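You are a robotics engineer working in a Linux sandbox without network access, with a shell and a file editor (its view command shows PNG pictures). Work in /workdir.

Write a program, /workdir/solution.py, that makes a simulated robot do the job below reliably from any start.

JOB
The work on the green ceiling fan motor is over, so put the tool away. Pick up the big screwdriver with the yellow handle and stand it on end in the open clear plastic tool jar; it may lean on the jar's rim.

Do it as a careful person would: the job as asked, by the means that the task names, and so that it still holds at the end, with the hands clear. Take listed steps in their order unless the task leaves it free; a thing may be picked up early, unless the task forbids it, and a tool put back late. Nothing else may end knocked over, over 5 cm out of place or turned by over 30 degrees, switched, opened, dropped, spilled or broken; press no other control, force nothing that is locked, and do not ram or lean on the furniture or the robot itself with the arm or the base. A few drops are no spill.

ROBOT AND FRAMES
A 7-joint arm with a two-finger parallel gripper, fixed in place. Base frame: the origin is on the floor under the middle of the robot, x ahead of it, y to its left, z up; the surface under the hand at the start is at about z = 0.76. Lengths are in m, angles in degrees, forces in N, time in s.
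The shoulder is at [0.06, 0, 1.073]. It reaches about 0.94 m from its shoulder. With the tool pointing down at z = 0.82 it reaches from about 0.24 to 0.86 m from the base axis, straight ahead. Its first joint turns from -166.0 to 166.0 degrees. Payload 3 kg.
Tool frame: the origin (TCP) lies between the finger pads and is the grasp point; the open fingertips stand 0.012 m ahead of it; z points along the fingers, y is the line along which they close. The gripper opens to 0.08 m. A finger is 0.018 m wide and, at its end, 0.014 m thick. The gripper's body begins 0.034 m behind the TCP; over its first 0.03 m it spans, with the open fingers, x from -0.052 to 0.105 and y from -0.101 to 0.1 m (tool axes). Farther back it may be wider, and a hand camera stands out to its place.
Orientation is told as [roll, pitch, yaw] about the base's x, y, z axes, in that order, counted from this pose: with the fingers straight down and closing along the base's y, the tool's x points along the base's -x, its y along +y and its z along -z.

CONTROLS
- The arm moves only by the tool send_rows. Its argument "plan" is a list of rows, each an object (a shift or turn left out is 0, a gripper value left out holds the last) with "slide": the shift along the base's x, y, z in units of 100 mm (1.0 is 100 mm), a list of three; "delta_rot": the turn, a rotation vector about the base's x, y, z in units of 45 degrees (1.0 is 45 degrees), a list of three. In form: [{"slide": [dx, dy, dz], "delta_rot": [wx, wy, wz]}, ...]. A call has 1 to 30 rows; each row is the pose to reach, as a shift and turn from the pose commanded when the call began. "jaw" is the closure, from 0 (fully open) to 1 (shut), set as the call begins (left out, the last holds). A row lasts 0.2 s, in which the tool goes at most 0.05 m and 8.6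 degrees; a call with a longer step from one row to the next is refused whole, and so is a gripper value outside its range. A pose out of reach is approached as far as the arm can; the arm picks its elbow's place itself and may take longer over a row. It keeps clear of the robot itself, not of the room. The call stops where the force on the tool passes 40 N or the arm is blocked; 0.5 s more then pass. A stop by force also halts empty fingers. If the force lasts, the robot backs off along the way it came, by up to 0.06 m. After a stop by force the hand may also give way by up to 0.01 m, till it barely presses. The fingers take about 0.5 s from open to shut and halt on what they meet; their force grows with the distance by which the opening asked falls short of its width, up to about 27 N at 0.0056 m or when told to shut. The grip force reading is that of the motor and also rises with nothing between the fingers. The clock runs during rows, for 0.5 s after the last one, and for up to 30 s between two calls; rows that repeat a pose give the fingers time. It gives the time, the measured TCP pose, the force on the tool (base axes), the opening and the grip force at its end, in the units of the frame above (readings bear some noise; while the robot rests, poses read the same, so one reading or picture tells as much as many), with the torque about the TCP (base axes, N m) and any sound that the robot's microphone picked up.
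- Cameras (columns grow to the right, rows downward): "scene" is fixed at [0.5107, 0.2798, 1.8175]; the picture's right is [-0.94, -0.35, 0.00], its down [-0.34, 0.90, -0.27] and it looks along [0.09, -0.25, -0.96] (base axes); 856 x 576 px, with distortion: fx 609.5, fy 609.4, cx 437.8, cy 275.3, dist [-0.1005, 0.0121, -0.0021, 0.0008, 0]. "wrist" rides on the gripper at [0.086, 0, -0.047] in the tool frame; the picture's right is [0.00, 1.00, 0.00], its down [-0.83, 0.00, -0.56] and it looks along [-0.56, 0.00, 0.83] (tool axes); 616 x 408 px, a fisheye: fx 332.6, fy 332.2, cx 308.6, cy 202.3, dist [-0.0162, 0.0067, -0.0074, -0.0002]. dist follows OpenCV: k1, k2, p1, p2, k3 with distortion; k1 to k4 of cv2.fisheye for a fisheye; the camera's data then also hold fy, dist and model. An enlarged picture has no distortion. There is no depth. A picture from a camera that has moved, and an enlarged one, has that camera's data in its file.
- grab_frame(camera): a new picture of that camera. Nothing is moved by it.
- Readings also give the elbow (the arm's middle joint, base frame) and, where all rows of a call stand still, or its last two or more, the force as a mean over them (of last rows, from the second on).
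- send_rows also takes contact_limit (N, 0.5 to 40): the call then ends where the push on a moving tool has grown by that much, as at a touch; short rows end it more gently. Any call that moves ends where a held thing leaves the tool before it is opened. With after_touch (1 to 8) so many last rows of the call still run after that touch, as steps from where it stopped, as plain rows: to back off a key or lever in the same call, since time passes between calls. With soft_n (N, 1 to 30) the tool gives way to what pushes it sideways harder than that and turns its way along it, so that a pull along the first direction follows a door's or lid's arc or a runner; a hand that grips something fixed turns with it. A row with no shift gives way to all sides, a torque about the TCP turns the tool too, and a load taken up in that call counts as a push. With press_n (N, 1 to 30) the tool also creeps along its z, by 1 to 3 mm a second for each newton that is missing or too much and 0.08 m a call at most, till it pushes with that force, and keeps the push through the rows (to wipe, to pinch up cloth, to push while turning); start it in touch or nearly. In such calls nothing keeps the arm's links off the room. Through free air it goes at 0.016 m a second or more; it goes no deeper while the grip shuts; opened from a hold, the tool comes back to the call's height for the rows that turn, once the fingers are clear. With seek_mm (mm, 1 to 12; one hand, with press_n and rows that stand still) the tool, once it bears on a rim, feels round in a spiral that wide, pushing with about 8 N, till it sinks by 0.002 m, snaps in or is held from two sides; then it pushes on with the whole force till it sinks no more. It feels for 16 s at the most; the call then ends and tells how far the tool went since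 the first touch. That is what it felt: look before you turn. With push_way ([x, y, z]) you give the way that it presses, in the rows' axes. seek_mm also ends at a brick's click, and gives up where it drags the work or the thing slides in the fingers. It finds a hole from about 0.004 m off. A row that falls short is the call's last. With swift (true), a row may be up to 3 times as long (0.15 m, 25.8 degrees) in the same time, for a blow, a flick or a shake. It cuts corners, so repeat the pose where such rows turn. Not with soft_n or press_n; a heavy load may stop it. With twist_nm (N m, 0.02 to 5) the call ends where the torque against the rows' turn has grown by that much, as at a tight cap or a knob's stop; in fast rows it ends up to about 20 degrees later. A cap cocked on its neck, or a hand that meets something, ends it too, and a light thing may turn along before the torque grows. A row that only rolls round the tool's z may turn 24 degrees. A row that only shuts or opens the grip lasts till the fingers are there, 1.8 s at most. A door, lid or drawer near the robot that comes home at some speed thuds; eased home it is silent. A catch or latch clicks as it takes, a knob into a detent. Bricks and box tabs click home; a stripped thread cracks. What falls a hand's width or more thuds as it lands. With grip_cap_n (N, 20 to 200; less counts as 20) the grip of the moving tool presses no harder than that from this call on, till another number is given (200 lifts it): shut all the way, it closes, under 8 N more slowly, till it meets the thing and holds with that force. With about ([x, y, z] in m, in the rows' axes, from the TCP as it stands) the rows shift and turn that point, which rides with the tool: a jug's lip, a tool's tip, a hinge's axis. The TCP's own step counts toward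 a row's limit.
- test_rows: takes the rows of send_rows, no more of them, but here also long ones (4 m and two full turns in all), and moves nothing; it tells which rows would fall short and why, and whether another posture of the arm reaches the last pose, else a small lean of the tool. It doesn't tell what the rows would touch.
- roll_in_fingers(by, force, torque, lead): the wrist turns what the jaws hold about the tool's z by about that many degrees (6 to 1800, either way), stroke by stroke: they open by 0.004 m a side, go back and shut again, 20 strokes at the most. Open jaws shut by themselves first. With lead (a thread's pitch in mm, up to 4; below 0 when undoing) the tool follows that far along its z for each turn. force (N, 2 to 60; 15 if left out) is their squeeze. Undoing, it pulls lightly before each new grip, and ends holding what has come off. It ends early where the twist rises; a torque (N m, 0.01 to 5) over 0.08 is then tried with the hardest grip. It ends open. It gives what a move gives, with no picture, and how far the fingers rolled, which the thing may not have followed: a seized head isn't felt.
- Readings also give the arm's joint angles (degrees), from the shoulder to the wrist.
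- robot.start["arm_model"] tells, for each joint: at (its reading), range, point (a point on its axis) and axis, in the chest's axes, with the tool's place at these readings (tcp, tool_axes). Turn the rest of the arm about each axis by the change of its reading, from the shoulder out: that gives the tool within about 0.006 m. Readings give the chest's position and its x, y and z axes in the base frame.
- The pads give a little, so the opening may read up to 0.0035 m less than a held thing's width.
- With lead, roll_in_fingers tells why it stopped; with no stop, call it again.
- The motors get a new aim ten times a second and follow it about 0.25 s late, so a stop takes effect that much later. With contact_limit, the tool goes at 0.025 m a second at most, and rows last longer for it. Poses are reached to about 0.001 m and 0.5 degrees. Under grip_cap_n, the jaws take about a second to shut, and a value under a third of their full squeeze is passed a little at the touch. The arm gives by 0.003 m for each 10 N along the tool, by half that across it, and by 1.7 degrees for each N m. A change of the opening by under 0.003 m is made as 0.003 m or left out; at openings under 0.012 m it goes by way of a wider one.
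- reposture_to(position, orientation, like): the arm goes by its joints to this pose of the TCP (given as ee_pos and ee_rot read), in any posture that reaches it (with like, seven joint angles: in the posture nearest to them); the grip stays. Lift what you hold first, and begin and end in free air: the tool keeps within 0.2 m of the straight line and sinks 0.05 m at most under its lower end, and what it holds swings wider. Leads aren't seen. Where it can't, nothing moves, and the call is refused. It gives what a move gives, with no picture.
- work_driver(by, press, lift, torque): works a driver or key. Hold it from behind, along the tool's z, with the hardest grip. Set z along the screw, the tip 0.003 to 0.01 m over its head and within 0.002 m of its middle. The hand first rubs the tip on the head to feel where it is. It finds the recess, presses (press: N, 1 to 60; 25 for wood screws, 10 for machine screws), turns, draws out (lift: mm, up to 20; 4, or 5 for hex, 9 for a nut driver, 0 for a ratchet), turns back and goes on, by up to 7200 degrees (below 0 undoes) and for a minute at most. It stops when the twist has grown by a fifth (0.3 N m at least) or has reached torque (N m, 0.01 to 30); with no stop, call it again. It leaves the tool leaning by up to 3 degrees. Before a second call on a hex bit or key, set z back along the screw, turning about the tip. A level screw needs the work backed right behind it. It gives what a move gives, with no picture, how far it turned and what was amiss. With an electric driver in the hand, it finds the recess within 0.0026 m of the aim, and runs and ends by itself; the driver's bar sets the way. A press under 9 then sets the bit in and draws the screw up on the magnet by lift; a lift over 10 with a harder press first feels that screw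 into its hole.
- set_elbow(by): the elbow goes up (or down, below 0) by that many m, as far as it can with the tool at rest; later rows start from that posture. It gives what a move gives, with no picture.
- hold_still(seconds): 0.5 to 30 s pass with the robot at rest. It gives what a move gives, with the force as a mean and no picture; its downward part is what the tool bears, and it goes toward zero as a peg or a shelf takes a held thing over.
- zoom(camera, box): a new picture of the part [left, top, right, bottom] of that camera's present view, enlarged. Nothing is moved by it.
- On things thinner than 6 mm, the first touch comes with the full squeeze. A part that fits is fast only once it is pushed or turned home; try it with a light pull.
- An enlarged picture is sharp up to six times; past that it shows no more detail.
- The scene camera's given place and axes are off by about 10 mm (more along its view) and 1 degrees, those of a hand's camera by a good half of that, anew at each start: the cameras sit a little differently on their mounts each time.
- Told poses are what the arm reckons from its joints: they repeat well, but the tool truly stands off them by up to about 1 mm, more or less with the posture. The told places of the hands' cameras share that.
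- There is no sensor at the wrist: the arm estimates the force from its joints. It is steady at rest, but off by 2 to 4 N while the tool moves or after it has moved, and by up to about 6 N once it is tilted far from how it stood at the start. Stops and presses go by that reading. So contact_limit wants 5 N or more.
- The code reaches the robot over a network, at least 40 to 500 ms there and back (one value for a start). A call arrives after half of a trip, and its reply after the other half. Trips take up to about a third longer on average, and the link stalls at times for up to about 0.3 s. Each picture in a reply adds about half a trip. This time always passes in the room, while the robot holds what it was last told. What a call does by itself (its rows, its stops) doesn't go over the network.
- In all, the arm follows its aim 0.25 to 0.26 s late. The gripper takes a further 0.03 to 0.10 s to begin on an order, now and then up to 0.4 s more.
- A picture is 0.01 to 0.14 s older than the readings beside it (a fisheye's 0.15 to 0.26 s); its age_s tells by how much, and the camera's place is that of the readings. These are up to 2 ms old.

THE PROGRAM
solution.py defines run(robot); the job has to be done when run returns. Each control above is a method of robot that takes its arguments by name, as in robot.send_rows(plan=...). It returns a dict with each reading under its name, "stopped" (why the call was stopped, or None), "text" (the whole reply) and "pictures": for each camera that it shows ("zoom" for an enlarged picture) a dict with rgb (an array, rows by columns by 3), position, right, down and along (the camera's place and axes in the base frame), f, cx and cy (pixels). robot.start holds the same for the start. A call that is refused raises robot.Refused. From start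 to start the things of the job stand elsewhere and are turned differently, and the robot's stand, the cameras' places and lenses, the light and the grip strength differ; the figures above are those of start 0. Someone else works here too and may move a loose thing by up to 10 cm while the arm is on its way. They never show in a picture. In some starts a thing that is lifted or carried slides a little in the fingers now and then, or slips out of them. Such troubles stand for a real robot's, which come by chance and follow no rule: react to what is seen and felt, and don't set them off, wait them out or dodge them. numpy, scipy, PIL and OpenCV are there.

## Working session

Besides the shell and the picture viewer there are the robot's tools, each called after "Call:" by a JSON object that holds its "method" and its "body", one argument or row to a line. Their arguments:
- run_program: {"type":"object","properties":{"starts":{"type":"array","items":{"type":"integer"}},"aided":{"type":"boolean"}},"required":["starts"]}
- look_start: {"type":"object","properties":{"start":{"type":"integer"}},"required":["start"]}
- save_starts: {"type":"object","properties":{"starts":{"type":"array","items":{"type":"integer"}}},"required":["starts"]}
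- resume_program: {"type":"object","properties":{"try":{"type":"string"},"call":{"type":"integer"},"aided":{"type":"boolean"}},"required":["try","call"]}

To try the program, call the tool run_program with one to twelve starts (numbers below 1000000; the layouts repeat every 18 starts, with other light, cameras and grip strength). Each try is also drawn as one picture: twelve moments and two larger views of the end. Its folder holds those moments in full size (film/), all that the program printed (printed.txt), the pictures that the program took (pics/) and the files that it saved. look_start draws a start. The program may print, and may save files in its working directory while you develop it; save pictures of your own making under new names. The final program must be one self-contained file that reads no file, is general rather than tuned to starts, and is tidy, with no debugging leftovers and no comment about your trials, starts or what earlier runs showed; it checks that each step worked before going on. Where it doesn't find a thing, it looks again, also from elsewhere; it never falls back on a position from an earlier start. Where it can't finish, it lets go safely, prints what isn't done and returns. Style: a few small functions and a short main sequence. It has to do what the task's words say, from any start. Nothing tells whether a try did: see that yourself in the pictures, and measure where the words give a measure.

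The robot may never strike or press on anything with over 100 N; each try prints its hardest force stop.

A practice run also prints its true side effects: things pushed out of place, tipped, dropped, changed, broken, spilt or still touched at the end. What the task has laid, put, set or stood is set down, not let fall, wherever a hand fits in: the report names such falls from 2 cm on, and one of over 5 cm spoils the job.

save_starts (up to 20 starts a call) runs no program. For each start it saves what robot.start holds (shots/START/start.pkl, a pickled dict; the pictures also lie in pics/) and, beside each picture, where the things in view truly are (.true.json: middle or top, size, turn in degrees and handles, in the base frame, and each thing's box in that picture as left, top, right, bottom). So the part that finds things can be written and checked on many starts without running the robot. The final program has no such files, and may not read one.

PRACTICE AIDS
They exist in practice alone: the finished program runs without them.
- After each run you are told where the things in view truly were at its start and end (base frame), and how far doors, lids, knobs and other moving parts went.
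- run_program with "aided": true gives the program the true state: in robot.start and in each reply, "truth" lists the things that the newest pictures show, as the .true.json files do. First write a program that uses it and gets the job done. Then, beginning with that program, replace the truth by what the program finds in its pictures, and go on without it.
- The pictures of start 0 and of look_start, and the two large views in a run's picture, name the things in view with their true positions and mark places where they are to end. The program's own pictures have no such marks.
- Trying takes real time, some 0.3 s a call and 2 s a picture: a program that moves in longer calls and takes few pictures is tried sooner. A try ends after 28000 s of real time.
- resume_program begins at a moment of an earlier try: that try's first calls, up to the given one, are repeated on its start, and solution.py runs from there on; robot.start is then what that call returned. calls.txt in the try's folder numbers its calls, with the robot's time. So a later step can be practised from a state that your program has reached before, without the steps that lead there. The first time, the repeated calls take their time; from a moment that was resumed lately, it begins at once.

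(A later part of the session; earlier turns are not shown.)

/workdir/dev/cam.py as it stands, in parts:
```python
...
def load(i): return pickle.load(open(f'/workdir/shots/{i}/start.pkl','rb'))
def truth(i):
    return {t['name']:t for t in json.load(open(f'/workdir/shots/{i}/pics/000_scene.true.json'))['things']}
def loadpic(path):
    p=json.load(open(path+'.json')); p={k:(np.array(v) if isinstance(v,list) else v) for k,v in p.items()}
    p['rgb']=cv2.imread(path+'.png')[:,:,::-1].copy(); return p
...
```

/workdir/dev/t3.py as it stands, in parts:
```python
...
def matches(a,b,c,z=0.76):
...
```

Call:
{"method": "run_program", "body": {
  "starts": [2,9],
  "aided": true
}}

```text
start 2: the program ran to its end; ended at 5 s after 10 calls; force stops 0; side effects: none; picture: runs/004_start2/film.png
truly, at the start (base frame, m): yellow screwdriver middle [0.622, 0.338, 0.772], turned -81.0 degrees; plastic jar middle [0.815, 0.117, 0.85], turned -90.0 degrees
truly, at the end (base frame, m): yellow screwdriver middle [0.622, 0.338, 0.772], turned -81.0 degrees; plastic jar middle [0.815, 0.117, 0.85], turned -90.0 degrees; blue pliers middle [0.671, 0.122, 0.766], turned -159.0 degrees; blue pliers handle middle [0.686, 0.11, 0.766], turned to 0.0 degrees (shut 0.0, open 32.0); red pliers middle [0.66, 0.07, 0.77], turned -179.0 degrees; pry bar middle [0.558, 0.012, 0.767], turned -162.0 degrees; red pliers handle middle [0.668, 0.047, 0.773], turned to -0.0 degrees (shut 0.0, open 32.0); green screwdriver middle [0.824, 0.119, 0.814], turned 103.0 degrees; centre punch middle [0.81, 0.115, 0.802], turned 104.0 degrees; old bearing middle [0.781, 0.125, 0.769], turned -90.0 degrees; small screwdriver middle [0.792, 0.298, 0.765], turned 64.0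 degrees; big spanner middle [0.796, 0.197, 0.766], turned -177.0 degrees; wire connector middle [0.785, 0.095, 0.772], turned -90.0 degrees
truly, parts that move: blue pliers handle turns from 0 (shut) to 32 (open) degrees: 0 at the start, 0 to 0 on the way, 0 at the end; red pliers handle turns from 0 (shut) to 32 (open) degrees: -0 at the start, -0 to -0 on the way, -0 at the end
10 1.7 would fall short: row 5, 6 (row 5: joint 7 at its end (1 is at the shoulder); short by 0.048 m and 9.0 degrees; another posture of the arm reaches the last pose)
459.0 106 10 0.8 would fall short: row 5, 6 (row 5: joint 7 at its end (1 is at the shoulder); short by 0.048 m and 9.0 degrees; another posture of the arm reaches the last pose)
279.0 90 0 0.2 {'stopped': None, 'text': 'every row is in reach', 'every row is in reach': '', 'truth': [{'name': 'yellow screwdriver', 'centre': [0.622, 0.338, 0.772], 'size': [0.245, 0.025, 0.025], 'yaw': -81.0, 'tilt': 22, 'foot_top_z': [0.755, 0.788]}, {'name': 'plastic jar', 'centre': [0.815, 0.117, 0.85], 'size': [0.119, 0.116, 0.18], 'yaw': -90.0, 'tilt': 0, 'foot_top_z': [0.76, 0.94]}, {'name': 'blue pliers', 'centre': [0.671, 0.122, 0.766], 'size': [0.156, 0.036, 0.012], 'yaw': -159.0, 'tilt': 0, 'foot_top_z': [0.76, 0.772]}, {'name': 'blue pliers handle', 'centre': [0.686, 0.11, 0.766], 'moves': 'turns', 'axis': [0.0, 0.0, -1.0], 'pivot': [0.649, 0.106, 0.766], 'now': 0.0, 'shut_open': [0.0, 32.0]}, {'name': 'red pliers', 'centre': [0.66, 0.07, 0.77], 'size': [0.177, 0.047, 0.014], 'yaw': -179.0, 'tilt': 8, 'foot_top_z': [0.759, 0.78]}, {'name': 'pry bar', 'centre': [0.558, 0.012, 0.767], 'size': [0.365, 0.021, 0.014], 'yaw': -162.0, 'tilt': 0, 'foot_top_z': [0.76, 0.774]}, {'name': 'red pliers handle', 'centre': [0.668, 0.047, 0.773], 'moves':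 'turns', 'axis': [0.0, -0.14, -0.99], 'pivot': [0.619, 0.061, 0.771], 'now': -0.0, 'shut_open': [0.0, 32.0]}, {'name': 'green screwdriver', 'centre': [0.824, 0.119, 0.814], 'size': [0.143, 0.012, 0.012], 'yaw': 103.0, 'tilt': 44, 'foot_top_z': [0.76, 0.868]}, {'name': 'centre punch', 'centre': [0.81, 0.115, 0.802], 'size': [0.128, 0.007, 0.008], 'yaw': 104.0, 'tilt': 36, 'foot_top_z': [0.762, 0.843]}, {'name': 'old bearing', 'centre': [0.781, 0.125, 0.769], 'size': [0.032, 0.032, 0.01], 'yaw': -90.0, 'tilt': 0, 'foot_top_z': [0.764, 0.774]}, {'name': 'small screwdriver', 'centre': [0.792, 0.298, 0.765], 'size': [0.108, 0.01, 0.01], 'yaw': 64.0, 'tilt': 22, 'foot_top_z': [0.758, 0.772]}, {'name': 'big spanner', 'centre': [0.796, 0.197, 0.766], 'size': [0.176, 0.036, 0.006], 'yaw': -177.0, 'tilt': 2, 'foot_top_z': [0.76, 0.772]}, {'name': 'wire connector', 'centre': [0.785, 0.095, 0.772], 'size': [0.015, 0.015, 0.017], 'yaw': -90.0, 'tilt': 0, 'foot_top_z': [0.764, 0.781]}], 'pictures': {}}
279.0 90 -10 0.2 every row is in reach
279.0 90 10 0.7 every row is in reach

start 9: the program ran to its end; ended at 5 s after 10 calls; force stops 0; side effects: none; picture: runs/004_start9/film.png
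truly, at the start (base frame, m): yellow screwdriver middle [0.686, 0.39, 0.772], turned -97.0 degrees; plastic jar middle [0.815, 0.067, 0.85], turned -90.0 degrees; pry bar middle [0.558, -0.037, 0.767], turned -162.0 degrees
truly, at the end (base frame, m): yellow screwdriver middle [0.686, 0.39, 0.772], turned -97.0 degrees; plastic jar middle [0.815, 0.067, 0.85], turned -90.0 degrees; blue pliers middle [0.671, 0.072, 0.766], turned -159.0 degrees; blue pliers handle middle [0.686, 0.06, 0.766], turned to 0.0 degrees (shut 0.0, open 32.0); red pliers middle [0.66, 0.02, 0.77], turned -179.0 degrees; red pliers handle middle [0.668, -0.003, 0.773], turned to -0.0 degrees (shut 0.0, open 32.0); pry bar middle [0.558, -0.037, 0.767], turned -162.0 degrees; small screwdriver middle [0.792, 0.248, 0.765], turned 64.0 degrees; green screwdriver middle [0.824, 0.069, 0.814], turned 103.0 degrees; big spanner middle [0.796, 0.147, 0.766], turned -177.0 degrees; centre punch middle [0.81, 0.065, 0.802], turned 104.0 degrees; old bearing middle [0.781, 0.075, 0.769], turned -90.0 degrees
truly, parts that move: blue pliers handle turns from 0 (shut) to 32 (open) degrees: 0 at the start, 0 to 0 on the way, 0 at the end; red pliers handle turns from 0 (shut) to 32 (open) degrees: -0 at the start, -0 to -0 on the way, -0 at the end
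ll short: row 4, 5, 6 (row 4: the arm is stretched; short by 0.036 m and 112.0 degrees; no clear posture reaches the last pose from here)
443.0 106 10 0.5 would fall short: row 4, 5, 6 (row 4: the arm is stretched; short by 0.06 m and 24.0 degrees; no clear posture reaches the last pose from here)
263.0 90 0 0.2 {'stopped': None, 'text': 'every row is in reach', 'every row is in reach': '', 'truth': [{'name': 'yellow screwdriver', 'centre': [0.686, 0.39, 0.772], 'size': [0.245, 0.025, 0.025], 'yaw': -97.0, 'tilt': 22, 'foot_top_z': [0.755, 0.788]}, {'name': 'plastic jar', 'centre': [0.815, 0.067, 0.85], 'size': [0.119, 0.116, 0.18], 'yaw': -90.0, 'tilt': 0, 'foot_top_z': [0.76, 0.94]}, {'name': 'blue pliers', 'centre': [0.671, 0.072, 0.766], 'size': [0.156, 0.036, 0.012], 'yaw': -159.0, 'tilt': 0, 'foot_top_z': [0.76, 0.772]}, {'name': 'blue pliers handle', 'centre': [0.686, 0.06, 0.766], 'moves': 'turns', 'axis': [0.0, 0.0, -1.0], 'pivot': [0.649, 0.056, 0.766], 'now': 0.0, 'shut_open': [0.0, 32.0]}, {'name': 'red pliers', 'centre': [0.66, 0.02, 0.77], 'size': [0.177, 0.047, 0.014], 'yaw': -179.0, 'tilt': 8, 'foot_top_z': [0.759, 0.78]}, {'name': 'red pliers handle', 'centre': [0.668, -0.003, 0.773], 'moves': 'turns', 'axis': [0.0, -0.14, -0.99], 'pivot': [0.619, 0.011, 0.771], 'now': -0.0, 'shut_open': [0.0, 32.0]}, {'name': 'pry bar', 'centre': [0.558, -0.037, 0.767], 'size': [0.365, 0.021, 0.014], 'yaw': -162.0, 'tilt': 0, 'foot_top_z': [0.76, 0.774]}, {'name': 'small screwdriver', 'centre': [0.792, 0.248, 0.765], 'size': [0.108, 0.01, 0.01], 'yaw': 64.0, 'tilt': 22, 'foot_top_z': [0.758, 0.772]}, {'name': 'green screwdriver', 'centre': [0.824, 0.069, 0.814], 'size': [0.143, 0.012, 0.012], 'yaw': 103.0, 'tilt': 44, 'foot_top_z': [0.76, 0.868]}, {'name': 'big spanner',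 'centre': [0.796, 0.147, 0.766], 'size': [0.176, 0.036, 0.006], 'yaw': -177.0, 'tilt': 2, 'foot_top_z': [0.76, 0.772]}, {'name': 'centre punch', 'centre': [0.81, 0.065, 0.802], 'size': [0.128, 0.007, 0.008], 'yaw': 104.0, 'tilt': 36, 'foot_top_z': [0.762, 0.843]}, {'name': 'old bearing', 'centre': [0.781, 0.075, 0.769], 'size': [0.032, 0.032, 0.01], 'yaw': -90.0, 'tilt': 0, 'foot_top_z': [0.764, 0.774]}], 'pictures': {}}
263.0 90 -10 0.4 would fall short: row 6 (row 6: the arm is stretched; short by 0.03 m and 0.0 degrees; no clear posture reaches the last pose from here; it does with the tool turned by [-4.0, -30.0, 0.0] degrees about the base axes)
263.0 90 10 0.2 every row is in reach
```

```bash
cd /workdir; for d in runs/*start2 runs/*start9; do echo $d; tail -n +2 $d/printed.txt | cut -c1-900; done
```

```text
runs/004_start2
99.0 106 0 0.3 {'stopped': None, 'text': 'every row is in reach', 'every row is in reach': '', 'truth': [{'name': 'yellow screwdriver', 'centre': [0.622, 0.338, 0.772], 'size': [0.245, 0.025, 0.025], 'yaw': -81.0, 'tilt': 22, 'foot_top_z': [0.755, 0.788]}, {'name': 'plastic jar', 'centre': [0.815, 0.117, 0.85], 'size': [0.119, 0.116, 0.18], 'yaw': -90.0, 'tilt': 0, 'foot_top_z': [0.76, 0.94]}, {'name': 'blue pliers', 'centre': [0.671, 0.122, 0.766], 'size': [0.156, 0.036, 0.012], 'yaw': -159.0, 'tilt': 0, 'foot_top_z': [0.76, 0.772]}, {'name': 'blue pliers handle', 'centre': [0.686, 0.11, 0.766], 'moves': 'turns', 'axis': [0.0, 0.0, -1.0], 'pivot': [0.649, 0.106, 0.766], 'now': 0.0, 'shut_open': [0.0, 32.0]}, {'name': 'red pliers', 'centre': [0.66, 0.07, 0.77], 'size': [0.177, 0.047, 0.014], 'yaw': -179.0, 'tilt': 8, 'foot_top_z': [0.759, 0.78]}, {'name': 'pry bar', 'centre': [0.558, 0.0
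459.0 106 0 0.2 every row is in reach
99.0 106 -10 0.3 every row is in reach
459.0 106 -10 0.2 every row is in reach
99.0 106 10 1.7 would fall short: row 5, 6 (row 5: joint 7 at its end (1 is at the shoulder); short by 0.048 m and 9.0 degrees; another posture of the arm reaches the last pose)
459.0 106 10 0.8 would fall short: row 5, 6 (row 5: joint 7 at its end (1 is at the shoulder); short by 0.048 m and 9.0 degrees; another posture of the arm reaches the last pose)
279.0 90 0 0.2 {'stopped': None, 'text': 'every row is in reach', 'every row is in reach': '', 'truth': [{'name': 'yellow screwdriver', 'centre': [0.622, 0.338, 0.772], 'size': [0.245, 0.025, 0.025], 'yaw': -81.0, 'tilt': 22, 'foot_top_z': [0.755, 0.788]}, {'name': 'plastic jar', 'centre': [0.815, 0.117, 0.85], 'size': [0.119, 0.116, 0.18], 'yaw': -90.0, 'tilt': 0, 'foot_top_z': [0.76, 0.94]}, {'name': 'blue pliers', 'centre': [0.671, 0.122, 0.766], 'size': [0.156, 0.036, 0.012], 'yaw': -159.0, 'tilt': 0, 'foot_top_z': [0.76, 0.772]}, {'name': 'blue pliers handle', 'centre': [0.686, 0.11, 0.766], 'moves': 'turns', 'axis': [0.0, 0.0, -1.0], 'pivot': [0.649, 0.106, 0.766], 'now': 0.0, 'shut_open': [0.0, 32.0]}, {'name': 'red pliers', 'centre': [0.66, 0.07, 0.77], 'size': [0.177, 0.047, 0.014], 'yaw': -179.0, 'tilt': 8, 'foot_top_z': [0.759, 0.78]}, {'name': 'pry bar', 'centre': [0.558, 0.0
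279.0 90 -10 0.2 every row is in reach
279.0 90 10 0.7 every row is in reach
runs/004_start9
83.0 106 0 1.0 {'stopped': None, 'text': 'would fall short: row 4, 5, 6 (row 4: the arm is stretched; short by 0.036 m and 112.0 degrees; no clear posture reaches the last pose from here)', 'would fall short': 'row 4, 5, 6 (row 4: the arm is stretched; short by 0.036 m and 112.0 degrees; no clear posture reaches the last pose from here)', 'truth': [{'name': 'yellow screwdriver', 'centre': [0.686, 0.39, 0.772], 'size': [0.245, 0.025, 0.025], 'yaw': -97.0, 'tilt': 22, 'foot_top_z': [0.755, 0.788]}, {'name': 'plastic jar', 'centre': [0.815, 0.067, 0.85], 'size': [0.119, 0.116, 0.18], 'yaw': -90.0, 'tilt': 0, 'foot_top_z': [0.76, 0.94]}, {'name': 'blue pliers', 'centre': [0.671, 0.072, 0.766], 'size': [0.156, 0.036, 0.012], 'yaw': -159.0, 'tilt': 0, 'foot_top_z': [0.76, 0.772]}, {'name': 'blue pliers handle', 'centre': [0.686, 0.06, 0.766], 'moves': 'turns', 'axis': [0.0, 0.0, -1.0], 'pivot'
443.0 106 0 0.7 would fall short: row 4, 5, 6 (row 4: the arm is stretched; short by 0.06 m and 24.0 degrees; no clear posture reaches the last pose from here)
83.0 106 -10 0.9 would fall short: row 4, 5, 6 (row 4: the arm is stretched; short by 0.036 m and 112.0 degrees; no clear posture reaches the last pose from here; it does with the tool turned by [17.0, -23.0, 10.0] degrees about the base axes)
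443.0 106 -10 0.5 would fall short: row 4, 5, 6 (row 4: the arm is stretched; short by 0.06 m and 24.0 degrees; no clear posture reaches the last pose from here; it does with the tool turned by [17.0, -23.0, 10.0] degrees about the base axes)
83.0 106 10 1.1 would fall short: row 4, 5, 6 (row 4: the arm is stretched; short by 0.036 m and 112.0 degrees; no clear posture reaches the last pose from here)
443.0 106 10 0.5 would fall short: row 4, 5, 6 (row 4: the arm is stretched; short by 0.06 m and 24.0 degrees; no clear posture reaches the last pose from here)
263.0 90 0 0.2 {'stopped': None, 'text': 'every row is in reach', 'every row is in reach': '', 'truth': [{'name': 'yellow screwdriver', 'centre': [0.686, 0.39, 0.772], 'size': [0.245, 0.025, 0.025], 'yaw': -97.0, 'tilt': 22, 'foot_top_z': [0.755, 0.788]}, {'name': 'plastic jar', 'centre': [0.815, 0.067, 0.85], 'size': [0.119, 0.116, 0.18], 'yaw': -90.0, 'tilt': 0, 'foot_top_z': [0.76, 0.94]}, {'name': 'blue pliers', 'centre': [0.671, 0.072, 0.766], 'size': [0.156, 0.036, 0.012], 'yaw': -159.0, 'tilt': 0, 'foot_top_z': [0.76, 0.772]}, {'name': 'blue pliers handle', 'centre': [0.686, 0.06, 0.766], 'moves': 'turns', 'axis': [0.0, 0.0, -1.0], 'pivot': [0.649, 0.056, 0.766], 'now': 0.0, 'shut_open': [0.0, 32.0]}, {'name': 'red pliers', 'centre': [0.66, 0.02, 0.77], 'size': [0.177, 0.047, 0.014], 'yaw': -179.0, 'tilt': 8, 'foot_top_z': [0.759, 0.78]}, {'name': 'red pliers handle', 'centre': [0
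263.0 90 -10 0.4 would fall short: row 6 (row 6: the arm is stretched; short by 0.03 m and 0.0 degrees; no clear posture reaches the last pose from here; it does with the tool turned by [-4.0, -30.0, 0.0] degrees about the base axes)
263.0 90 10 0.2 every row is in reach
```

```bash
cd /workdir; cat > solution.py <<'E'
"""Stand the yellow screwdriver, tip down, in the clear plastic jar."""
import cv2
import numpy as np
from scipy.optimize import least_squares
from scipy.spatial.transform import Rotation

UP = np.array([0.0, 0.0, 1.0])
SHOULDER = np.array([0.06, 0.0, 0.0])
TABLE = 0.76
TRAVEL_HEIGHT = TABLE + 0.25

LENGTH = 0.245
HANDLE_RADIUS = 0.0124
# The handle's radius (second row) along its length, from the butt on (first row).
PROFILE = np.array([[0, 0.008, 0.015, 0.070, 0.078, 0.083, 0.090, 0.096, 0.100],
                    [0.0075, 0.0115, 0.0124, 0.0121, 0.0088, 0.0098, 0.0114, 0.0102, 0.007]])

JAR_FLOOR = TABLE + 0.004
RIM = TABLE + 0.18
RIM_RADIUS = 0.05

GRIP_FROM_BUTT = 0.026
GRIP_SLANT = 16.0
LEVEL_TOOL = np.array([[0.0, 0, 1], [0, -1, 0], [1, 0, 0]])


class Setback(Exception):
    """A step did not work out."""

def log(*a): print('  ', *[np.round(x, 4) if isinstance(x, (np.ndarray, float)) else x for x in a])

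def heading(degrees):
    return np.array([np.cos(np.radians(degrees)), np.sin(np.radians(degrees)), 0.0])


def bearing(point):
    return np.degrees(np.arctan2(point[1], point[0] - SHOULDER[0]))


def nearest_turn(angle, to):
    return to + (angle - to + 180) % 360 - 180


def at_height(point, z):
    return np.array([point[0], point[1], z])


# Arm. A pose is [x, y, z, azimuth, roll, dip]: the fingers point to the azimuth, dip below the
# level (90 is straight down), and the hand is rolled about the level line along that azimuth.

def tool_axes(pose):
    return Rotation.from_euler("ZXY", pose[3:], degrees=True).as_matrix() @ LEVEL_TOOL


def shifted(pose, by):
    return np.r_[pose[:3] + by, pose[3:]]


class Arm:
    def __init__(self, robot):
        self.robot = robot
        self.reading = robot.start
        self.pose = self.measured()

    def measured(self):
        turn = Rotation.from_euler("xyz", self.reading["ee_rot"], degrees=True).as_matrix()
        turn = turn @ np.diag([-1.0, 1, -1]) @ LEVEL_TOOL.T
        pose = np.r_[self.reading["ee_pos"], Rotation.from_matrix(turn).as_euler("ZXY", degrees=True)]
        pose[3] = nearest_turn(pose[3], 180 + bearing(pose) - self.reading["joint angles"][6])
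        return pose

    def rows(self, poses):
        plan, last = [], np.zeros(3)
        for pose in poses:
            turn = Rotation.from_matrix(tool_axes(pose) @ tool_axes(self.pose).T).as_rotvec(degrees=True)
            if np.linalg.norm(turn - last) > 180:
                turn *= 1 - 360 / np.linalg.norm(turn)
            last = turn
            plan.append({"slide": (10 * (pose[:3] - self.pose[:3])).tolist(), "delta_rot": (turn / 45).tolist()})
        return plan

    @staticmethod
    def between(start, goal, step, turn):
        count = max(np.linalg.norm(goal[:3] - start[:3]) / step, np.linalg.norm(goal[3:] - start[3:]) / turn)
        return list(np.linspace(start, goal, int(count) + 2)[1:])

    def reaches(self, *goals):
        poses = [self.pose]
        for goal in goals:
            poses += self.between(poses[-1], goal, 0.2, 45)
        text = self.robot.test_rows(plan=self.rows(poses[1:]))["text"]
        log('test', goals[-1], text)
        return "fall short" not in text

    def go(self, goal, step=0.035, **guard):
        """Move straight to the goal; returns why the arm stopped early, or None."""
        poses = self.between(self.pose, goal, step, 6.5)
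        for first in range(0, len(poses), 24):
            part = poses[first:first + 24]
            self.reading = self.robot.send_rows(plan=self.rows(part + part[-1:]), **guard)
            now = self.measured()
            short = np.linalg.norm(now[:3] - part[-1][:3]) > 0.006 or np.abs(now - part[-1]).max() > 3
            log('go', self.reading['time'], part[-1], (now-part[-1]), 'w', self.reading['width'], 'F', self.reading['contact_force'], 'q', self.reading['joint angles'], self.reading['stopped'])
            if self.reading["stopped"] or short:
                log(self.reading['text'])
                self.pose = now
                return self.reading["stopped"] or "out of reach"
            self.pose = part[-1]
        return None

    def move(self, goal, **options):
        why = self.go(goal, **options)
        if why:
            raise Setback(f"a move was cut short: {why}")

    def rise(self):
        if self.pose[2] < TRAVEL_HEIGHT:
            self.move(shifted(self.pose, (TRAVEL_HEIGHT - self.pose[2]) * UP))

    def jaws(self, width):
        self.reading = self.robot.send_rows(plan=[{}], jaw=float(np.clip(1 - width / 0.08, 0, 1)))
        log('jaws', width, self.reading['width'], self.reading['grasp_force'])

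    def let_go(self):
        for width in (0.03, 0.042, 0.056, 0.08):
            self.jaws(width)

    def holds(self):
        return 0.012 < self.reading["width"] < 0.03 and self.reading["grasp_force"] > 5


# Cameras

def axes(pic):
    return np.array([pic["right"], pic["down"], pic["along"]], float)


def project(pic, points):
    x, y, z = np.moveaxis((points - pic["position"]) @ axes(pic).T, -1, 0)
    k = pic.get("dist")
    if pic.get("model") == "fisheye":
        r = np.hypot(x, y) + 1e-12
        t = np.arctan2(r, z)
        scale = t * np.polyval([*k[::-1], 1], t * t) / r
        u, v = x * scale, y * scale
    else:
        u, v = x / np.maximum(z, 1e-6), y / np.maximum(z, 1e-6)
        if k is not None:
            r2 = u * u + v * v
            radial = np.polyval([k[4], k[1], k[0], 1], np.minimum(r2, 2))
            u, v = (u * radial + 2 * k[2] * u * v + k[3] * (r2 + 2 * u * u),
                    v * radial + 2 * k[3] * u * v + k[2] * (r2 + 2 * v * v))
    return np.stack([pic["cx"] + pic["f"] * u, pic["cy"] + pic.get("fy", pic["f"]) * v], -1)


def rays(pic, pixels):
    pixels = np.asarray(pixels, float).reshape(-1, 1, 2)
    lens = np.array([[pic["f"], 0, pic["cx"]], [0, pic.get("fy", pic["f"]), pic["cy"]], [0, 0, 1]])
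    model = cv2.fisheye if pic.get("model") == "fisheye" else cv2
    flat = model.undistortPoints(pixels, lens, np.array(pic.get("dist", np.zeros(4)), float))[:, 0]
    way = np.c_[flat, np.ones(len(flat))] @ axes(pic)
    return way / np.linalg.norm(way, axis=1, keepdims=True)


def on_level(pic, pixels, z):
    way = rays(pic, pixels)
    return pic["position"] + way * (z - pic["position"][2]) / way[:, 2:]


def plan_view(pic, centre, half, step, z):
    """The picture redrawn as a map of the level z, and the place of each of the map's cells."""
    ticks = np.arange(-half, half + step / 2, step)
    x, y = np.meshgrid(centre[0] + ticks, centre[1] + ticks)
    points = np.dstack([x, y, np.full_like(x, z)])
    return cv2.remap(pic["rgb"], np.float32(project(pic, points)), None, cv2.INTER_LINEAR), points


def log_grey(rgb):
    return np.log(rgb.mean(axis=2, dtype=np.float32) + 10)


def blur(image, sigma):
    return cv2.GaussianBlur(np.float32(image), (0, 0), sigma)


def ground_matches(one, other, step=0.002, reach=14):
    """Pairs of pixels that show the same patch of the table in both pictures."""
    centre = on_level(one, [one["cx"], one["cy"] - 60], TABLE)[0]
    (a, points), (b, _) = (plan_view(pic, centre, 0.36, step, TABLE) for pic in (one, other))
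    seen = a.any(axis=2) & b.any(axis=2)
    a, b = (blur(log_grey(rgb), 1) - blur(log_grey(rgb), 5) for rgb in (a, b))
    peak = lambda low, top, high: (low - high) / (2 * (low - 2 * top + high) - 1e-9)
    pairs = []
    for row in range(2 * reach, len(a) - 2 * reach, 16):
        for col in range(2 * reach, len(a) - 2 * reach, 16):
            patch, window = (np.s_[row - n:row + n + 1, col - n:col + n + 1] for n in (reach, 2 * reach))
            if seen[patch].all():
                match = cv2.matchTemplate(b[window], a[patch], cv2.TM_CCOEFF_NORMED)
                _, best, _, (x, y) = cv2.minMaxLoc(match)
                if best > 0.55 and 0 < x < 2 * reach and 0 < y < 2 * reach:
                    shift = [x - reach + peak(*match[y, x - 1:x + 2]), y - reach + peak(*match[y - 1:y + 2, x]), 0]
                    place = points[row, col]
                    pairs.append([project(one, place), project(other, place + step * np.array(shift))])
    return np.array(pairs)


class Eye:
    """The cameras. The hand camera's seat is corrected so that its views of the table agree."""

    def __init__(self, robot):
        self.robot = robot
        self.seat = np.zeros(6)
        self.views = [robot.start["pictures"]["wrist"]]
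        self.matches = []

    @staticmethod
    def reseated(pic, seat):
        right, down, along = Rotation.from_rotvec(seat[3:]).as_matrix() @ axes(pic)
        return {**pic, "position": pic["position"] + seat[:3] @ axes(pic), "right": right, "down": down, "along": along}

    def disagreement(self, seat):
        gaps = [on_level(self.reseated(one, seat), pairs[:, 0], TABLE)
                - on_level(self.reseated(other, seat), pairs[:, 1], TABLE) for one, other, pairs in self.matches]
        return np.concatenate([gap[:, :2].ravel() / 0.001 for gap in gaps] + [seat / 0.003])

    def learn(self, pic):
        for view in self.views:
            pairs = ground_matches(self.reseated(pic, self.seat), self.reseated(view, self.seat))
            if len(pairs) >= 15:
                self.matches.append((pic, view, pairs))
        self.views.append(pic)
        for loss in ("soft_l1", "cauchy"):
            self.seat = least_squares(self.disagreement, self.seat, loss=loss, x_scale=0.005).x
        log('seat', self.seat, [len(m[2]) for m in self.matches], np.median(abs(self.disagreement(self.seat))))

    def look(self, learn=False):
        pic = self.robot.grab_frame(camera="wrist")["pictures"]["wrist"]
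        if learn and len(self.views) < 6:
            self.learn(pic)
        return self.reseated(pic, self.seat)

    def close_up(self, pixel, half):
        box = [int(v) for v in (*(pixel - half), *(pixel + half))]
        return self.reseated(self.robot.zoom(camera="wrist", box=box)["pictures"]["zoom"], self.seat)

    def overview(self):
        return self.robot.grab_frame(camera="scene")["pictures"]["scene"]


# Finding the screwdriver

def yellow_outlines(pic):
    hsv = cv2.cvtColor(cv2.GaussianBlur(pic["rgb"], (0, 0), 0.6), cv2.COLOR_RGB2HSV)
    mask = cv2.morphologyEx(cv2.inRange(hsv, (12, 110, 40), (33, 255, 255)), cv2.MORPH_CLOSE, np.ones((3, 3), np.uint8))
    outlines = [c[:, 0] for c in cv2.findContours(mask, cv2.RETR_EXTERNAL, cv2.CHAIN_APPROX_NONE)[0]]
    inner = [c[((c > 1) & (c < np.array(mask.shape[::-1]) - 2)).all(axis=1)] for c in outlines]
    return [c[::1 + len(c) // 150] for c in inner if len(c) > 40]


def outline_misfit(pic, sight, butt, axis):
    """By how many mm each line of sight passes outside a handle at this place."""
    offset = pic["position"] - butt
    slant = sight @ axis
    depth = (slant * (offset @ axis) - sight @ offset) / np.maximum(1 - slant ** 2, 1e-3)
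    nearest = np.clip(offset @ axis + depth * slant, 0, PROFILE[0, -1])
    depth = nearest * slant - sight @ offset
    points = offset + (depth[:, None] + np.linspace(-0.04, 0.04, 81))[..., None] * sight[:, None]
    along = points @ axis
    across = np.linalg.norm(points - along[..., None] * axis, axis=2)
    beyond = np.maximum(-along, along - PROFILE[0, -1])
    return 1000 * np.maximum(across - np.interp(along, *PROFILE), beyond).min(axis=1)


def fit_handle(misfit, guess):
    fit = least_squares(misfit, guess, loss="soft_l1", f_scale=0.7, x_scale="jac", max_nfev=40)
    return np.abs(fit.fun).mean(), fit.x


def shaft_contrast(pic, butt, yaw):
    """How clearly a thin bar runs on from the handle."""
    along, across = np.meshgrid(np.linspace(0.11, 0.21, 50), [-0.008, 0, 0.008])
    grey, best = log_grey(pic["rgb"]), 0
    for way in yaw + np.linspace(-3, 3, 13):
        points = butt + along[..., None] * heading(way) + across[..., None] * heading(way + 90) - 0.002 * UP
        left, middle, right = cv2.remap(grey, np.float32(project(pic, points)), None, cv2.INTER_LINEAR)
        best = max(best, np.median(middle - np.maximum(left, right)), np.median(np.minimum(left, right) - middle))
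    return best


def lying_screwdriver(pic):
    """The butt's place and the heading from butt to tip, or None."""
    z, found = TABLE + HANDLE_RADIUS, []
    for outline in yellow_outlines(pic):
        sight = rays(pic, outline)
        if sight[:, 2].max() > -0.25:
            continue
        middle, sides, angle = cv2.minAreaRect(np.float32(1000 * on_level(pic, outline, z)[:, :2]))
        if not (80 < max(sides) < 140 and 15 < min(sides) < 45):
            continue
        misfit = lambda v: outline_misfit(pic, sight, at_height(v, z), heading(v[2])) - np.clip(v[3], -2, 2)
        for yaw in angle + 90 * (sides[1] > sides[0]) + np.array([0, 180]):
            error, v = fit_handle(misfit, [*(np.array(middle) / 1000 - 0.05 * heading(yaw)[:2]), yaw, 0.1])
            shaft = shaft_contrast(pic, at_height(v, z), v[2])
            log('lying?', error, shaft, v)
            if error < 1.6:
                found.append((error - 2 * shaft, at_height(v, z), v[2]))
    return min(found, key=lambda f: f[0])[1:] if found else None


def held_screwdriver(arm, eye):
    """How the handle sits in the fingers: the butt's place in the tool frame, and its slant."""
    if not arm.holds():
        raise Setback("the screwdriver is not in the fingers")
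    pic, pose = eye.look(), arm.measured()
    turn = tool_axes(pose)
    near = project(pic, pose[:3])
    outlines = [c for c in yellow_outlines(pic) if cv2.pointPolygonTest(cv2.convexHull(c), tuple(near), True) > -15]
    if not outlines:
        raise Setback("the handle is not seen between the fingers")
    sight = rays(pic, max(outlines, key=np.ptp))
    misfit = lambda v: outline_misfit(pic, sight, pose[:3] + turn @ v[:3], turn @ held_axis(v[3]))
    error, v = min((fit_handle(misfit, [*(-GRIP_FROM_BUTT * held_axis(slant)), slant])
                    for slant in (0, GRIP_SLANT, 40)), key=lambda fit: fit[0])
    log('held', error, v, 'from butt', -v[:3] @ held_axis(v[3]), 'tip', v[:3] + LENGTH * held_axis(v[3]))
    if error > 1.5:
        raise Setback("the handle's place in the fingers is unclear")
    return v[:3], v[3]


def held_axis(slant):
    return np.array([-np.cos(np.radians(slant)), 0, np.sin(np.radians(slant))])


# Finding the jar

def find_mouth(pic, centre, half, step=0.002):
    """The best place for the jar's bright, colourless neck ring, and how well it shows there."""
    r = np.hypot(*np.mgrid[-0.07:0.0701:step, -0.07:0.0701:step])
    ring, inside, outside = (np.exp(-((r - k * RIM_RADIUS) / 0.002) ** 2) for k in (1, 0.7, 1.25))
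    kernel = ring / ring.sum() - 0.5 * inside / inside.sum() - 0.5 * outside / outside.sum()
    disc = cv2.getStructuringElement(cv2.MORPH_ELLIPSE, (int(0.026 / step) | 1,) * 2)
    score = 0
    for z in (RIM - 0.014, RIM - 0.007, RIM):
        rgb, points = plan_view(pic, centre, half + 0.07, step, z)
        ridges = cv2.morphologyEx(blur(log_grey(rgb), 0.8), cv2.MORPH_TOPHAT, disc)
        score = score + cv2.filter2D(np.minimum(ridges / 0.5, 1), -1, kernel) / 3
    coloured = np.ptp(rgb, axis=2) > 0.3 * rgb.max(axis=2)
    score -= 0.5 * cv2.filter2D(np.float32(coloured), -1, (r < 0.06) / (r < 0.06).sum())
    score[np.abs(points - at_height(centre, RIM)).max(axis=2) > half] = -1
    best = np.unravel_index(score.argmax(), score.shape)
    log('mouth', points[best], score[best])
    return points[best], score[best]


def free_spot(pic, jar, step=0.0005):
    """The emptiest place on the jar's floor, from the jar's middle."""
    rgb, points = plan_view(pic, jar, 0.07, step, JAR_FLOOR + 0.004)
    offsets = points - at_height(jar, JAR_FLOOR + 0.004)
    radius = np.linalg.norm(offsets, axis=2)
    shades = blur(np.log(rgb + 10.0), 1.5)
    tint = shades - shades.mean(axis=2, keepdims=True)
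    odd = np.linalg.norm(tint - np.median(tint[radius < 0.052], axis=0), axis=2)
    clutter = blur(np.minimum(odd / 0.05, 1), 0.009 / step)
    clutter[radius > 0.04] = np.inf
    return offsets[np.unravel_index(clutter.argmin(), clutter.shape)]


# The job

def hub(jar, dip=90.0, z=TABLE + 0.34):
    """A pose over the near part of the table, where the hand and the screwdriver can turn freely."""
    return np.r_[SHOULDER + 0.5 * heading(bearing(jar) + 22) + z * UP, facing(jar, 0, z, dip)[3:]]


def facing(jar, distance, z, dip):
    """A pose that faces the jar from its left, the side on which the wrist lets the hand lie level."""
    azimuth = 360 + bearing(jar) - 64
    return np.r_[at_height(jar, z) - distance * heading(azimuth), azimuth, 0, dip]


def search_poses(arm):
    for way in (bearing(arm.pose), 30, 0, 55, -30):
        yield np.r_[SHOULDER + 0.48 * heading(way) + (TABLE + 0.5) * UP, 300 + way, 0, 60]


def spot_jar(arm, eye):
    middle = SHOULDER + 0.5 * heading(0)
    jar, score = find_mouth(eye.overview(), middle, 0.55)
    for pose in search_poses(arm):
        if score > 0.35:
            return jar
        arm.move(pose)
        jar, score = max((find_mouth(pic, middle, 0.55) for pic in (eye.overview(), eye.look())), key=lambda f: f[1])
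    raise Setback("the jar was not found")


def see_jar(pic, jar):
    jar, score = find_mouth(pic, jar, 0.13, step=0.001)
    if score < 0.3:
        raise Setback("the jar is not where it was seen")
    return jar


def survey_jar(arm, eye):
    """Look into the jar; returns its mouth's middle and a free spot on its floor."""
    jar = spot_jar(arm, eye)
    arm.move(hub(jar, 60, TABLE + 0.44))
    arm.move(facing(jar, 0.2, RIM + 0.18, 40))
    jar = see_jar(eye.look(learn=True), jar)
    for _ in range(3):
        arm.move(facing(jar, 0.09, RIM + 0.1, 40))
        arm.move(facing(jar, 0.045, RIM + 0.1, 40), contact_limit=8)
        pic = eye.look(learn=True)
        expected, jar = jar, see_jar(pic, jar)
        if np.linalg.norm(jar - expected) < 0.015:
            break
    spot = free_spot(eye.close_up(project(pic, at_height(jar, JAR_FLOOR)), 70), jar)
    log('spot', spot)
    arm.move(facing(jar, 0.2, RIM + 0.16, 40))
    arm.move(hub(jar))
    return jar, spot


def find_screwdriver(arm, eye):
    lying = lying_screwdriver(eye.look()) or lying_screwdriver(eye.overview())
    for pose in search_poses(arm):
        if lying:
            return lying
        arm.move(pose)
        lying = lying_screwdriver(eye.look()) or lying_screwdriver(eye.overview())
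    raise Setback("the screwdriver was not found")


def grip_pose(butt, yaw, from_butt, azimuth, roll, dip):
    point = butt + from_butt * heading(yaw)
    pose = np.r_[point, nearest_turn(azimuth, bearing(point) + 225), roll, dip]
    return shifted(pose, (0.003 + 0.0005 * abs(roll)) * UP)


def choose_grip(arm, butt, yaw):
    """The first grip in reach: the one for standing the tool up, else one for laying it handier."""
    grips = [(GRIP_FROM_BUTT, 180, 0, 90 + GRIP_SLANT)]
    grips += [(0.058, turn, roll, 90) for roll in (0, 10, -10) for turn in (0, 180)]
    for grip in grips:
        pose = grip_pose(butt, yaw, grip[0], yaw + grip[1], *grip[2:])
        if arm.reaches(shifted(pose, 0.24 * UP), pose):
            return grip
    raise Setback("the screwdriver is out of reach")


def close_in(arm, eye):
    """Bring the open fingers round the handle; returns the grip taken."""
    butt, yaw = find_screwdriver(arm, eye)
    for _ in range(4):
        grip = choose_grip(arm, butt, yaw)
        aim = lambda: grip_pose(butt, yaw, grip[0], yaw + grip[1], *grip[2:])
        for height, slack in ((0.24, 0.03), (0.08, 0.006)):
            arm.move(shifted(aim(), height * UP))
            before = aim()
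            lying = lying_screwdriver(eye.look(learn=height > 0.1))
            if not lying:
                break
            butt, yaw = lying
            if np.linalg.norm(aim()[:3] - before[:3]) > slack or abs(aim()[3] - before[3]) > 8:
                break
        else:
            arm.move(shifted(aim(), 0.05 * UP))
            arm.move(aim(), step=0.005, contact_limit=8)
            return grip
        arm.rise()
        if not lying:
            butt, yaw = find_screwdriver(arm, eye)
    raise Setback("the screwdriver does not lie still")


def lay_handier(arm, grip):
    """Lift the screwdriver just clear, draw it nearer and turn it out of the wrist's blind angle."""
    low = arm.pose
    arm.move(shifted(low, 0.012 * UP), step=0.01)
    wanted = nearest_turn(low[3] - grip[1] + 180 - bearing(low), 225)
    turn = np.clip(wanted, 95, 370) - wanted
    pull = np.clip(np.linalg.norm(low[:2] - SHOULDER[:2]) - 0.66, 0, 0.1)
    goal = shifted(low, -pull * heading(bearing(low)))
    goal[3] += turn
    log('relay', wanted, turn, pull)
    arm.move(shifted(goal, 0.012 * UP), step=0.015)
    arm.go(goal, step=0.003, contact_limit=6)
    arm.let_go()
    arm.rise()


def pick_up(arm, eye):
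    for _ in range(3):
        grip = close_in(arm, eye)
        arm.jaws(0)
        if not arm.holds():
            raise Setback("the fingers missed the handle")
        if grip[0] == GRIP_FROM_BUTT:
            held_screwdriver(arm, eye)
            arm.move(shifted(arm.pose, 0.03 * UP), step=0.01)
            held_screwdriver(arm, eye)
            return
        lay_handier(arm, grip)
    raise Setback("no fit grip on the screwdriver")


def holding_pose(jar, held, tip, over):
    """The pose that puts the tip at a point, with the screwdriver leaning to pass through another."""
    butt, slant = held
    azimuth = facing(jar, 0, 0, 0)[3]
    back = (over - tip) / np.linalg.norm(over - tip)
    roll = -np.degrees(np.arctan2(back @ heading(azimuth + 90), back[2]))
    pose = np.r_[tip, azimuth, roll, slant + np.degrees(np.arcsin(back @ heading(azimuth)))]
    return shifted(pose, -tool_axes(pose) @ (butt + LENGTH * held_axis(slant)))


def stand_in_jar(arm, eye, jar, spot):
    arm.rise()
    arm.move(hub(jar, arm.pose[5], TRAVEL_HEIGHT + 0.04))
    held_screwdriver(arm, eye)
    arm.move(hub(jar, GRIP_SLANT, TRAVEL_HEIGHT + 0.04))
    held_screwdriver(arm, eye)
    arm.move(facing(jar, 0.28, RIM + LENGTH, GRIP_SLANT))
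    seen = see_jar(eye.look(), jar)
    log('jar moved', seen - jar)
    if np.linalg.norm(seen - jar) > 0.008:
        jar = seen
    held = held_screwdriver(arm, eye)
    entry = jar + 0.025 * UP + 0.3 * spot
    arm.move(holding_pose(jar, held, entry, entry + UP), step=0.025)
    held = held_screwdriver(arm, eye)
    arm.move(holding_pose(jar, held, entry, entry + UP))
    floor = at_height(jar + spot, JAR_FLOOR)
    arm.move(holding_pose(jar, held, jar - 0.07 * UP + 0.5 * spot, jar + 0.15 * UP), contact_limit=7)
    arm.move(holding_pose(jar, held, floor + 0.025 * UP, jar - 0.2 * spot), contact_limit=7)
    held = held_screwdriver(arm, eye)
    find_mouth(eye.look(), jar, 0.06, step=0.001)
    rest = holding_pose(jar, held, floor, jar - 0.3 * spot)
    arm.move(shifted(rest, 0.012 * UP), contact_limit=7)
    arm.go(shifted(rest, -0.012 * UP), step=0.001, contact_limit=5)
    log('touch', arm.pose[2] - rest[2])
    held_screwdriver(arm, eye)
    arm.let_go()
    eye.look()
    arm.move(shifted(arm.pose, 0.02 * UP - 0.07 * heading(arm.pose[3])), step=0.01)
    eye.look()
    arm.move(facing(jar, 0.2, RIM + 0.16, 40))
    eye.look()


def run(robot):
    arm, eye = Arm(robot), Eye(robot)
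    try:
        jar, spot = survey_jar(arm, eye)
        pick_up(arm, eye)
        stand_in_jar(arm, eye, jar, spot)
    except Setback as why:
        print("Not done:", why)
        eye.look(); eye.overview()
E
cat > dev/t7.py <<'E'
import sys; sys.path.insert(0,'/workdir')
import solution as S, numpy as np
from cam import load,truth,loadpic
S.log=lambda *a:None
for i in range(18):
    s=load(i); T=truth(i); sd=T['yellow screwdriver']; b=np.array(sd['centre'])-0.1225*S.heading(sd['yaw'])
    o=[]
    for c in ('scene','wrist'):
        r=S.lying_screwdriver(s['pictures'][c]); o.append(None if r is None else (((r[0]-b)*1000).round(0)[:2],round((r[1]-sd['yaw']+180)%360-180,1)))
    class R: start=s
    print(i,o,S.Arm(R).pose.round(2))
E
cd dev; python3 t7.py
```

```text
0 [(array([11., 27.]), np.float64(0.4)), (array([ -3., -15.]), np.float64(0.5))] [  0.44   0.21   1.23 180.1    0.    90.  ]
1 [(array([-18.,   7.]), np.float64(1.2)), (array([ -1., -13.]), np.float64(0.2))] [4.000e-01 9.000e-02 1.190e+00 1.801e+02 1.000e-01 9.000e+01]
2 [(array([-14.,   9.]), np.float64(-0.4)), (array([ 9., -1.]), np.float64(-0.6))] [  0.33   0.23   1.18 180.     0.    90.  ]
3 [(array([ 4., 13.]), np.float64(0.6)), (array([-1., -5.]), np.float64(0.1))] [4.800e-01 1.400e-01 1.210e+00 1.802e+02 1.000e-01 9.020e+01]
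4 [(array([15.,  9.]), np.float64(0.3)), (array([ 9., -6.]), np.float64(-0.4))] [  0.42   0.25   1.25 180.     0.    90.  ]
5 [(array([ 3., -8.]), np.float64(-0.6)), (array([-0., -4.]), np.float64(0.4))] [  0.3    0.32   1.17 180.     0.    90.  ]
6 [(array([16., -6.]), np.float64(1.0)), (array([-23.,  -0.]), np.float64(0.3))] [2.700e-01 4.900e-01 1.160e+00 1.801e+02 1.000e-01 8.990e+01]
7 [(array([-1.,  7.]), np.float64(-0.7)), (array([-1.,  0.]), np.float64(0.0))] [  0.39   0.27   1.18 180.     0.    90.  ]
8 [(array([-8., -7.]), np.float64(1.1)), (array([-6.,  1.]), np.float64(0.0))] [3.70e-01 7.00e-02 1.16e+00 1.80e+02 1.00e-01 8.99e+01]
9 [(array([-5., -1.]), np.float64(-0.0)), (array([-10., -18.]), np.float64(-2.0))] [4.000e-01 3.000e-02 1.180e+00 1.801e+02 1.000e-01 9.000e+01]
10 [(array([ -5., -21.]), np.float64(-0.9)), (array([16., -3.]), np.float64(-0.7))] [ 4.50e-01 -2.00e-02  1.15e+00  1.80e+02  0.00e+00  9.00e+01]
11 [(array([-5., -6.]), np.float64(-0.1)), (array([  6., -13.]), np.float64(-0.6))] [ 5.00e-01 -7.00e-02  1.26e+00  1.80e+02  0.00e+00  9.00e+01]
12 [(array([-18.,  -1.]), np.float64(1.0)), (array([ -2., -17.]), np.float64(-0.1))] [  0.49  -0.23   1.24 180.     0.    90.  ]
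13 [(array([-14.,  21.]), np.float64(-0.1)), (array([-3.,  3.]), np.float64(-0.6))] [ 5.10e-01 -1.00e-02  1.23e+00  1.80e+02  0.00e+00  9.00e+01]
14 [(array([ 17., -14.]), np.float64(-0.9)), (array([ 2., -7.]), np.float64(-0.5))] [  0.46   0.24   1.16 180.1    0.    90.  ]
15 [(array([7., 4.]), np.float64(0.7)), (array([-2., 12.]), np.float64(-0.5))] [4.90e-01 8.00e-02 1.16e+00 1.80e+02 0.00e+00 9.00e+01]
16 [(array([12., 17.]), np.float64(0.8)), (array([-3., -4.]), np.float64(1.1))] [ 3.70e-01 -1.10e-01  1.17e+00  1.80e+02  0.00e+00  9.00e+01]
17 [(array([-9.,  1.]), np.float64(-0.4)), (array([ 7., 10.]), np.float64(1.6))] [4.00e-01 9.00e-02 1.19e+00 1.80e+02 0.00e+00 9.00e+01]
```

Call:
{"method": "run_program", "body": {
  "starts": [0]
}}

```text
start 0: the program ran to its end; ended at 8 s after 6 calls; force stops 0; side effects: none; picture: runs/005_start0/film.png
truly, at the start (base frame, m): yellow screwdriver middle [0.596, 0.272, 0.772], turned -40.0 degrees; plastic jar middle [0.815, -0.033, 0.85], turned -90.0 degrees
truly, at the end (base frame, m): yellow screwdriver middle [0.596, 0.272, 0.772], turned -40.0 degrees; plastic jar middle [0.815, -0.033, 0.85], turned -90.0 degrees; cover screw middle [0.892, 0.208, 0.801], turned -90.0 degrees; small screwdriver middle [0.792, 0.148, 0.765], turned 64.0 degrees; cover screw middle [0.821, 0.337, 0.801], turned -90.0 degrees; green screwdriver middle [0.824, -0.031, 0.814], turned 103.0 degrees; small spanner middle [0.831, 0.085, 0.762], turned 138.0 degrees; big spanner middle [0.796, 0.047, 0.766], turned -177.0 degrees; green fan motor middle [0.893, 0.292, 0.79], turned -90.0 degrees; terminal block middle [0.882, 0.36, 0.821], turned 154.0 degrees; cream wire middle [0.935, 0.336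, 0.832]; centre punch middle [0.81, -0.035, 0.802], turned 104.0 degrees; ring spanner middle [0.884, 0.091, 0.767], turned -62.0 degrees; hex screw middle [0.897, 0.182, 0.764], turned 145.0 degrees; old bearing middle [0.781, -0.025, 0.769], turned -90.0 degrees; wired capacitor middle [0.952, 0.349, 0.821], turned 161.0 degrees
truly, parts that move: green motor shaft turns from 0 (shut) to 360 (open) degrees: -0 at the start, -0 to -0 on the way, -0 at the end
   mouth [ 0.826 -0.008  0.94 ] 0.6111867
   go 5.0 [5.255000e-01 1.825000e-01 1.200000e+00 2.954016e+02 0.000000e+00
 6.000000e+01] [-3.000e-04 -1.000e-04  4.000e-04 -1.016e-01  0.000e+00 -1.000e-01] w 0.0801 F [0.0, -0.3, -1.3] q [32.6, -10.5, 0.0, 114.0, -30.1, 81.9, -76.9] None
   go 7.2 [7.402000e-01 1.727000e-01 1.120000e+00 2.954016e+02 0.000000e+00
 4.000000e+01] [ 0.0003 -0.0002 -0.0002  0.1219 -0.0644  0.1   ] w 0.0801 F [1.1, -1.0, -1.9] q [28.9, 26.4, -3.7, 83.0, -49.9, 77.4, -75.3] None
   seat [-3.010e-02  8.270e-02  5.171e-01 -1.397e-01  2.000e-04  2.118e-01] [203] 34.2682
   mouth [0.74  0.045 0.94 ] 0.12662515
Not done: the jar is not where it was seen
```

```bash
cd /workdir; d=$(ls -d runs/* | tail -1); cut -c1-260 $d/printed.txt
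```

```text
   mouth [ 0.826 -0.008  0.94 ] 0.6111867
   go 5.0 [5.255000e-01 1.825000e-01 1.200000e+00 2.954016e+02 0.000000e+00
 6.000000e+01] [-3.000e-04 -1.000e-04  4.000e-04 -1.016e-01  0.000e+00 -1.000e-01] w 0.0801 F [0.0, -0.3, -1.3] q [32.6, -10.5, 0.0, 114.0, -30.1, 81.9, -76.9] None
   go 7.2 [7.402000e-01 1.727000e-01 1.120000e+00 2.954016e+02 0.000000e+00
 4.000000e+01] [ 0.0003 -0.0002 -0.0002  0.1219 -0.0644  0.1   ] w 0.0801 F [1.1, -1.0, -1.9] q [28.9, 26.4, -3.7, 83.0, -49.9, 77.4, -75.3] None
   seat [-3.010e-02  8.270e-02  5.171e-01 -1.397e-01  2.000e-04  2.118e-01] [203] 34.2682
   mouth [0.74  0.045 0.94 ] 0.12662515
Not done: the jar is not where it was seen
```

```bash
cd /workdir; python3 - <<'E'
s=open('solution.py').read()
a=s.index('        gaps = [on_level(self.reseated(one'); b=s.index('    def learn(self')
s=s[:a]+'''        gaps = [project(self.reseated(other, seat), on_level(self.reseated(one, seat), pairs[:, 0], TABLE))
                - pairs[:, 1] for one, other, pairs in self.matches]
        return np.concatenate([np.arcsinh(gap.ravel() / 0.5) for gap in gaps] + [seat / np.repeat([0.001, 0.003], 3)])

'''+s[b:]
s=s.replace('''        for loss in ("soft_l1", "cauchy"):
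            self.seat = least_squares(self.disagreement, self.seat, loss=loss, x_scale=0.005).x
''','''        self.seat = least_squares(self.disagreement, self.seat, x_scale=0.005).x
''')
s=s.replace("def log(*a):","np.set_printoptions(suppress=True, linewidth=200)\ndef log(*a):")
open('solution.py','w').write(s)
E
cat > dev/t8.py <<'E'
import sys; sys.path.insert(0,'/workdir')
import solution as S, numpy as np
from cam import load,truth,loadpic
L=lambda n:loadpic(f'../runs/003_start0/pics/{n:03d}_wrist')
class R: start={'pictures':{'wrist':L(0)}}
e=S.Eye(R)
for n in (7,11,23,27): 
    e.learn(L(n)); S.find_mouth(e.reseated(L(11),e.seat),np.array([.815,-.033]),0.1,0.001);S.find_mouth(e.reseated(L(7),e.seat),np.array([.815,-.033]),0.1,0.001)
print(S.lying_screwdriver(e.reseated(L(27),e.seat)),S.lying_screwdriver(e.reseated(L(23),e.seat)),np.array([.596,.272,0])-0.1225*S.heading(-40))
E
cd dev; python3 t8.py
```

```text
   seat [-0.0032  0.0026 -0.0002  0.0157  0.0153 -0.0019] [190] 5.3209
   mouth [ 0.824 -0.022  0.94 ] 0.5532484
   mouth [ 0.825 -0.016  0.94 ] 0.7487119
   seat [-0.0033  0.0044 -0.0018  0.0098  0.0152 -0.0013] [190, 194] 5.4989
   mouth [ 0.824 -0.021  0.94 ] 0.53956467
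   mouth [ 0.826 -0.017  0.94 ] 0.7315845
   seat [-0.0021 -0.0024  0.0012 -0.0142  0.0229 -0.0018] [190, 194, 238] 5.5178
   mouth [ 0.829 -0.033  0.94 ] 0.54085404
   mouth [ 0.833 -0.031  0.94 ] 0.668666
   seat [-0.0029 -0.0047  0.0024 -0.0306  0.0252 -0.0066] [190, 194, 238, 137, 167] 5.5485
   mouth [ 0.833 -0.038  0.94 ] 0.53873295
   mouth [ 0.837 -0.037  0.94 ] 0.6041778
   lying? 1.5258 0 [  0.5589   0.2821 138.601   -2.4214]
   lying? 1.1275 0.29145074 [  0.4831   0.3492 318.3938  -3.2719]
   lying? 1.4277 0 [  0.5584   0.2795 138.6041  -0.9454]
   lying? 0.8452 0.36865807 [  0.4819   0.3468 318.6933  -0.9121]
(array([0.4830747 , 0.34921753, 0.7724    ]), np.float64(318.3937962136058)) (array([0.48193188, 0.34682334, 0.7724    ]), np.float64(318.69331521743294)) [0.50215956 0.35074148 0.        ]
```

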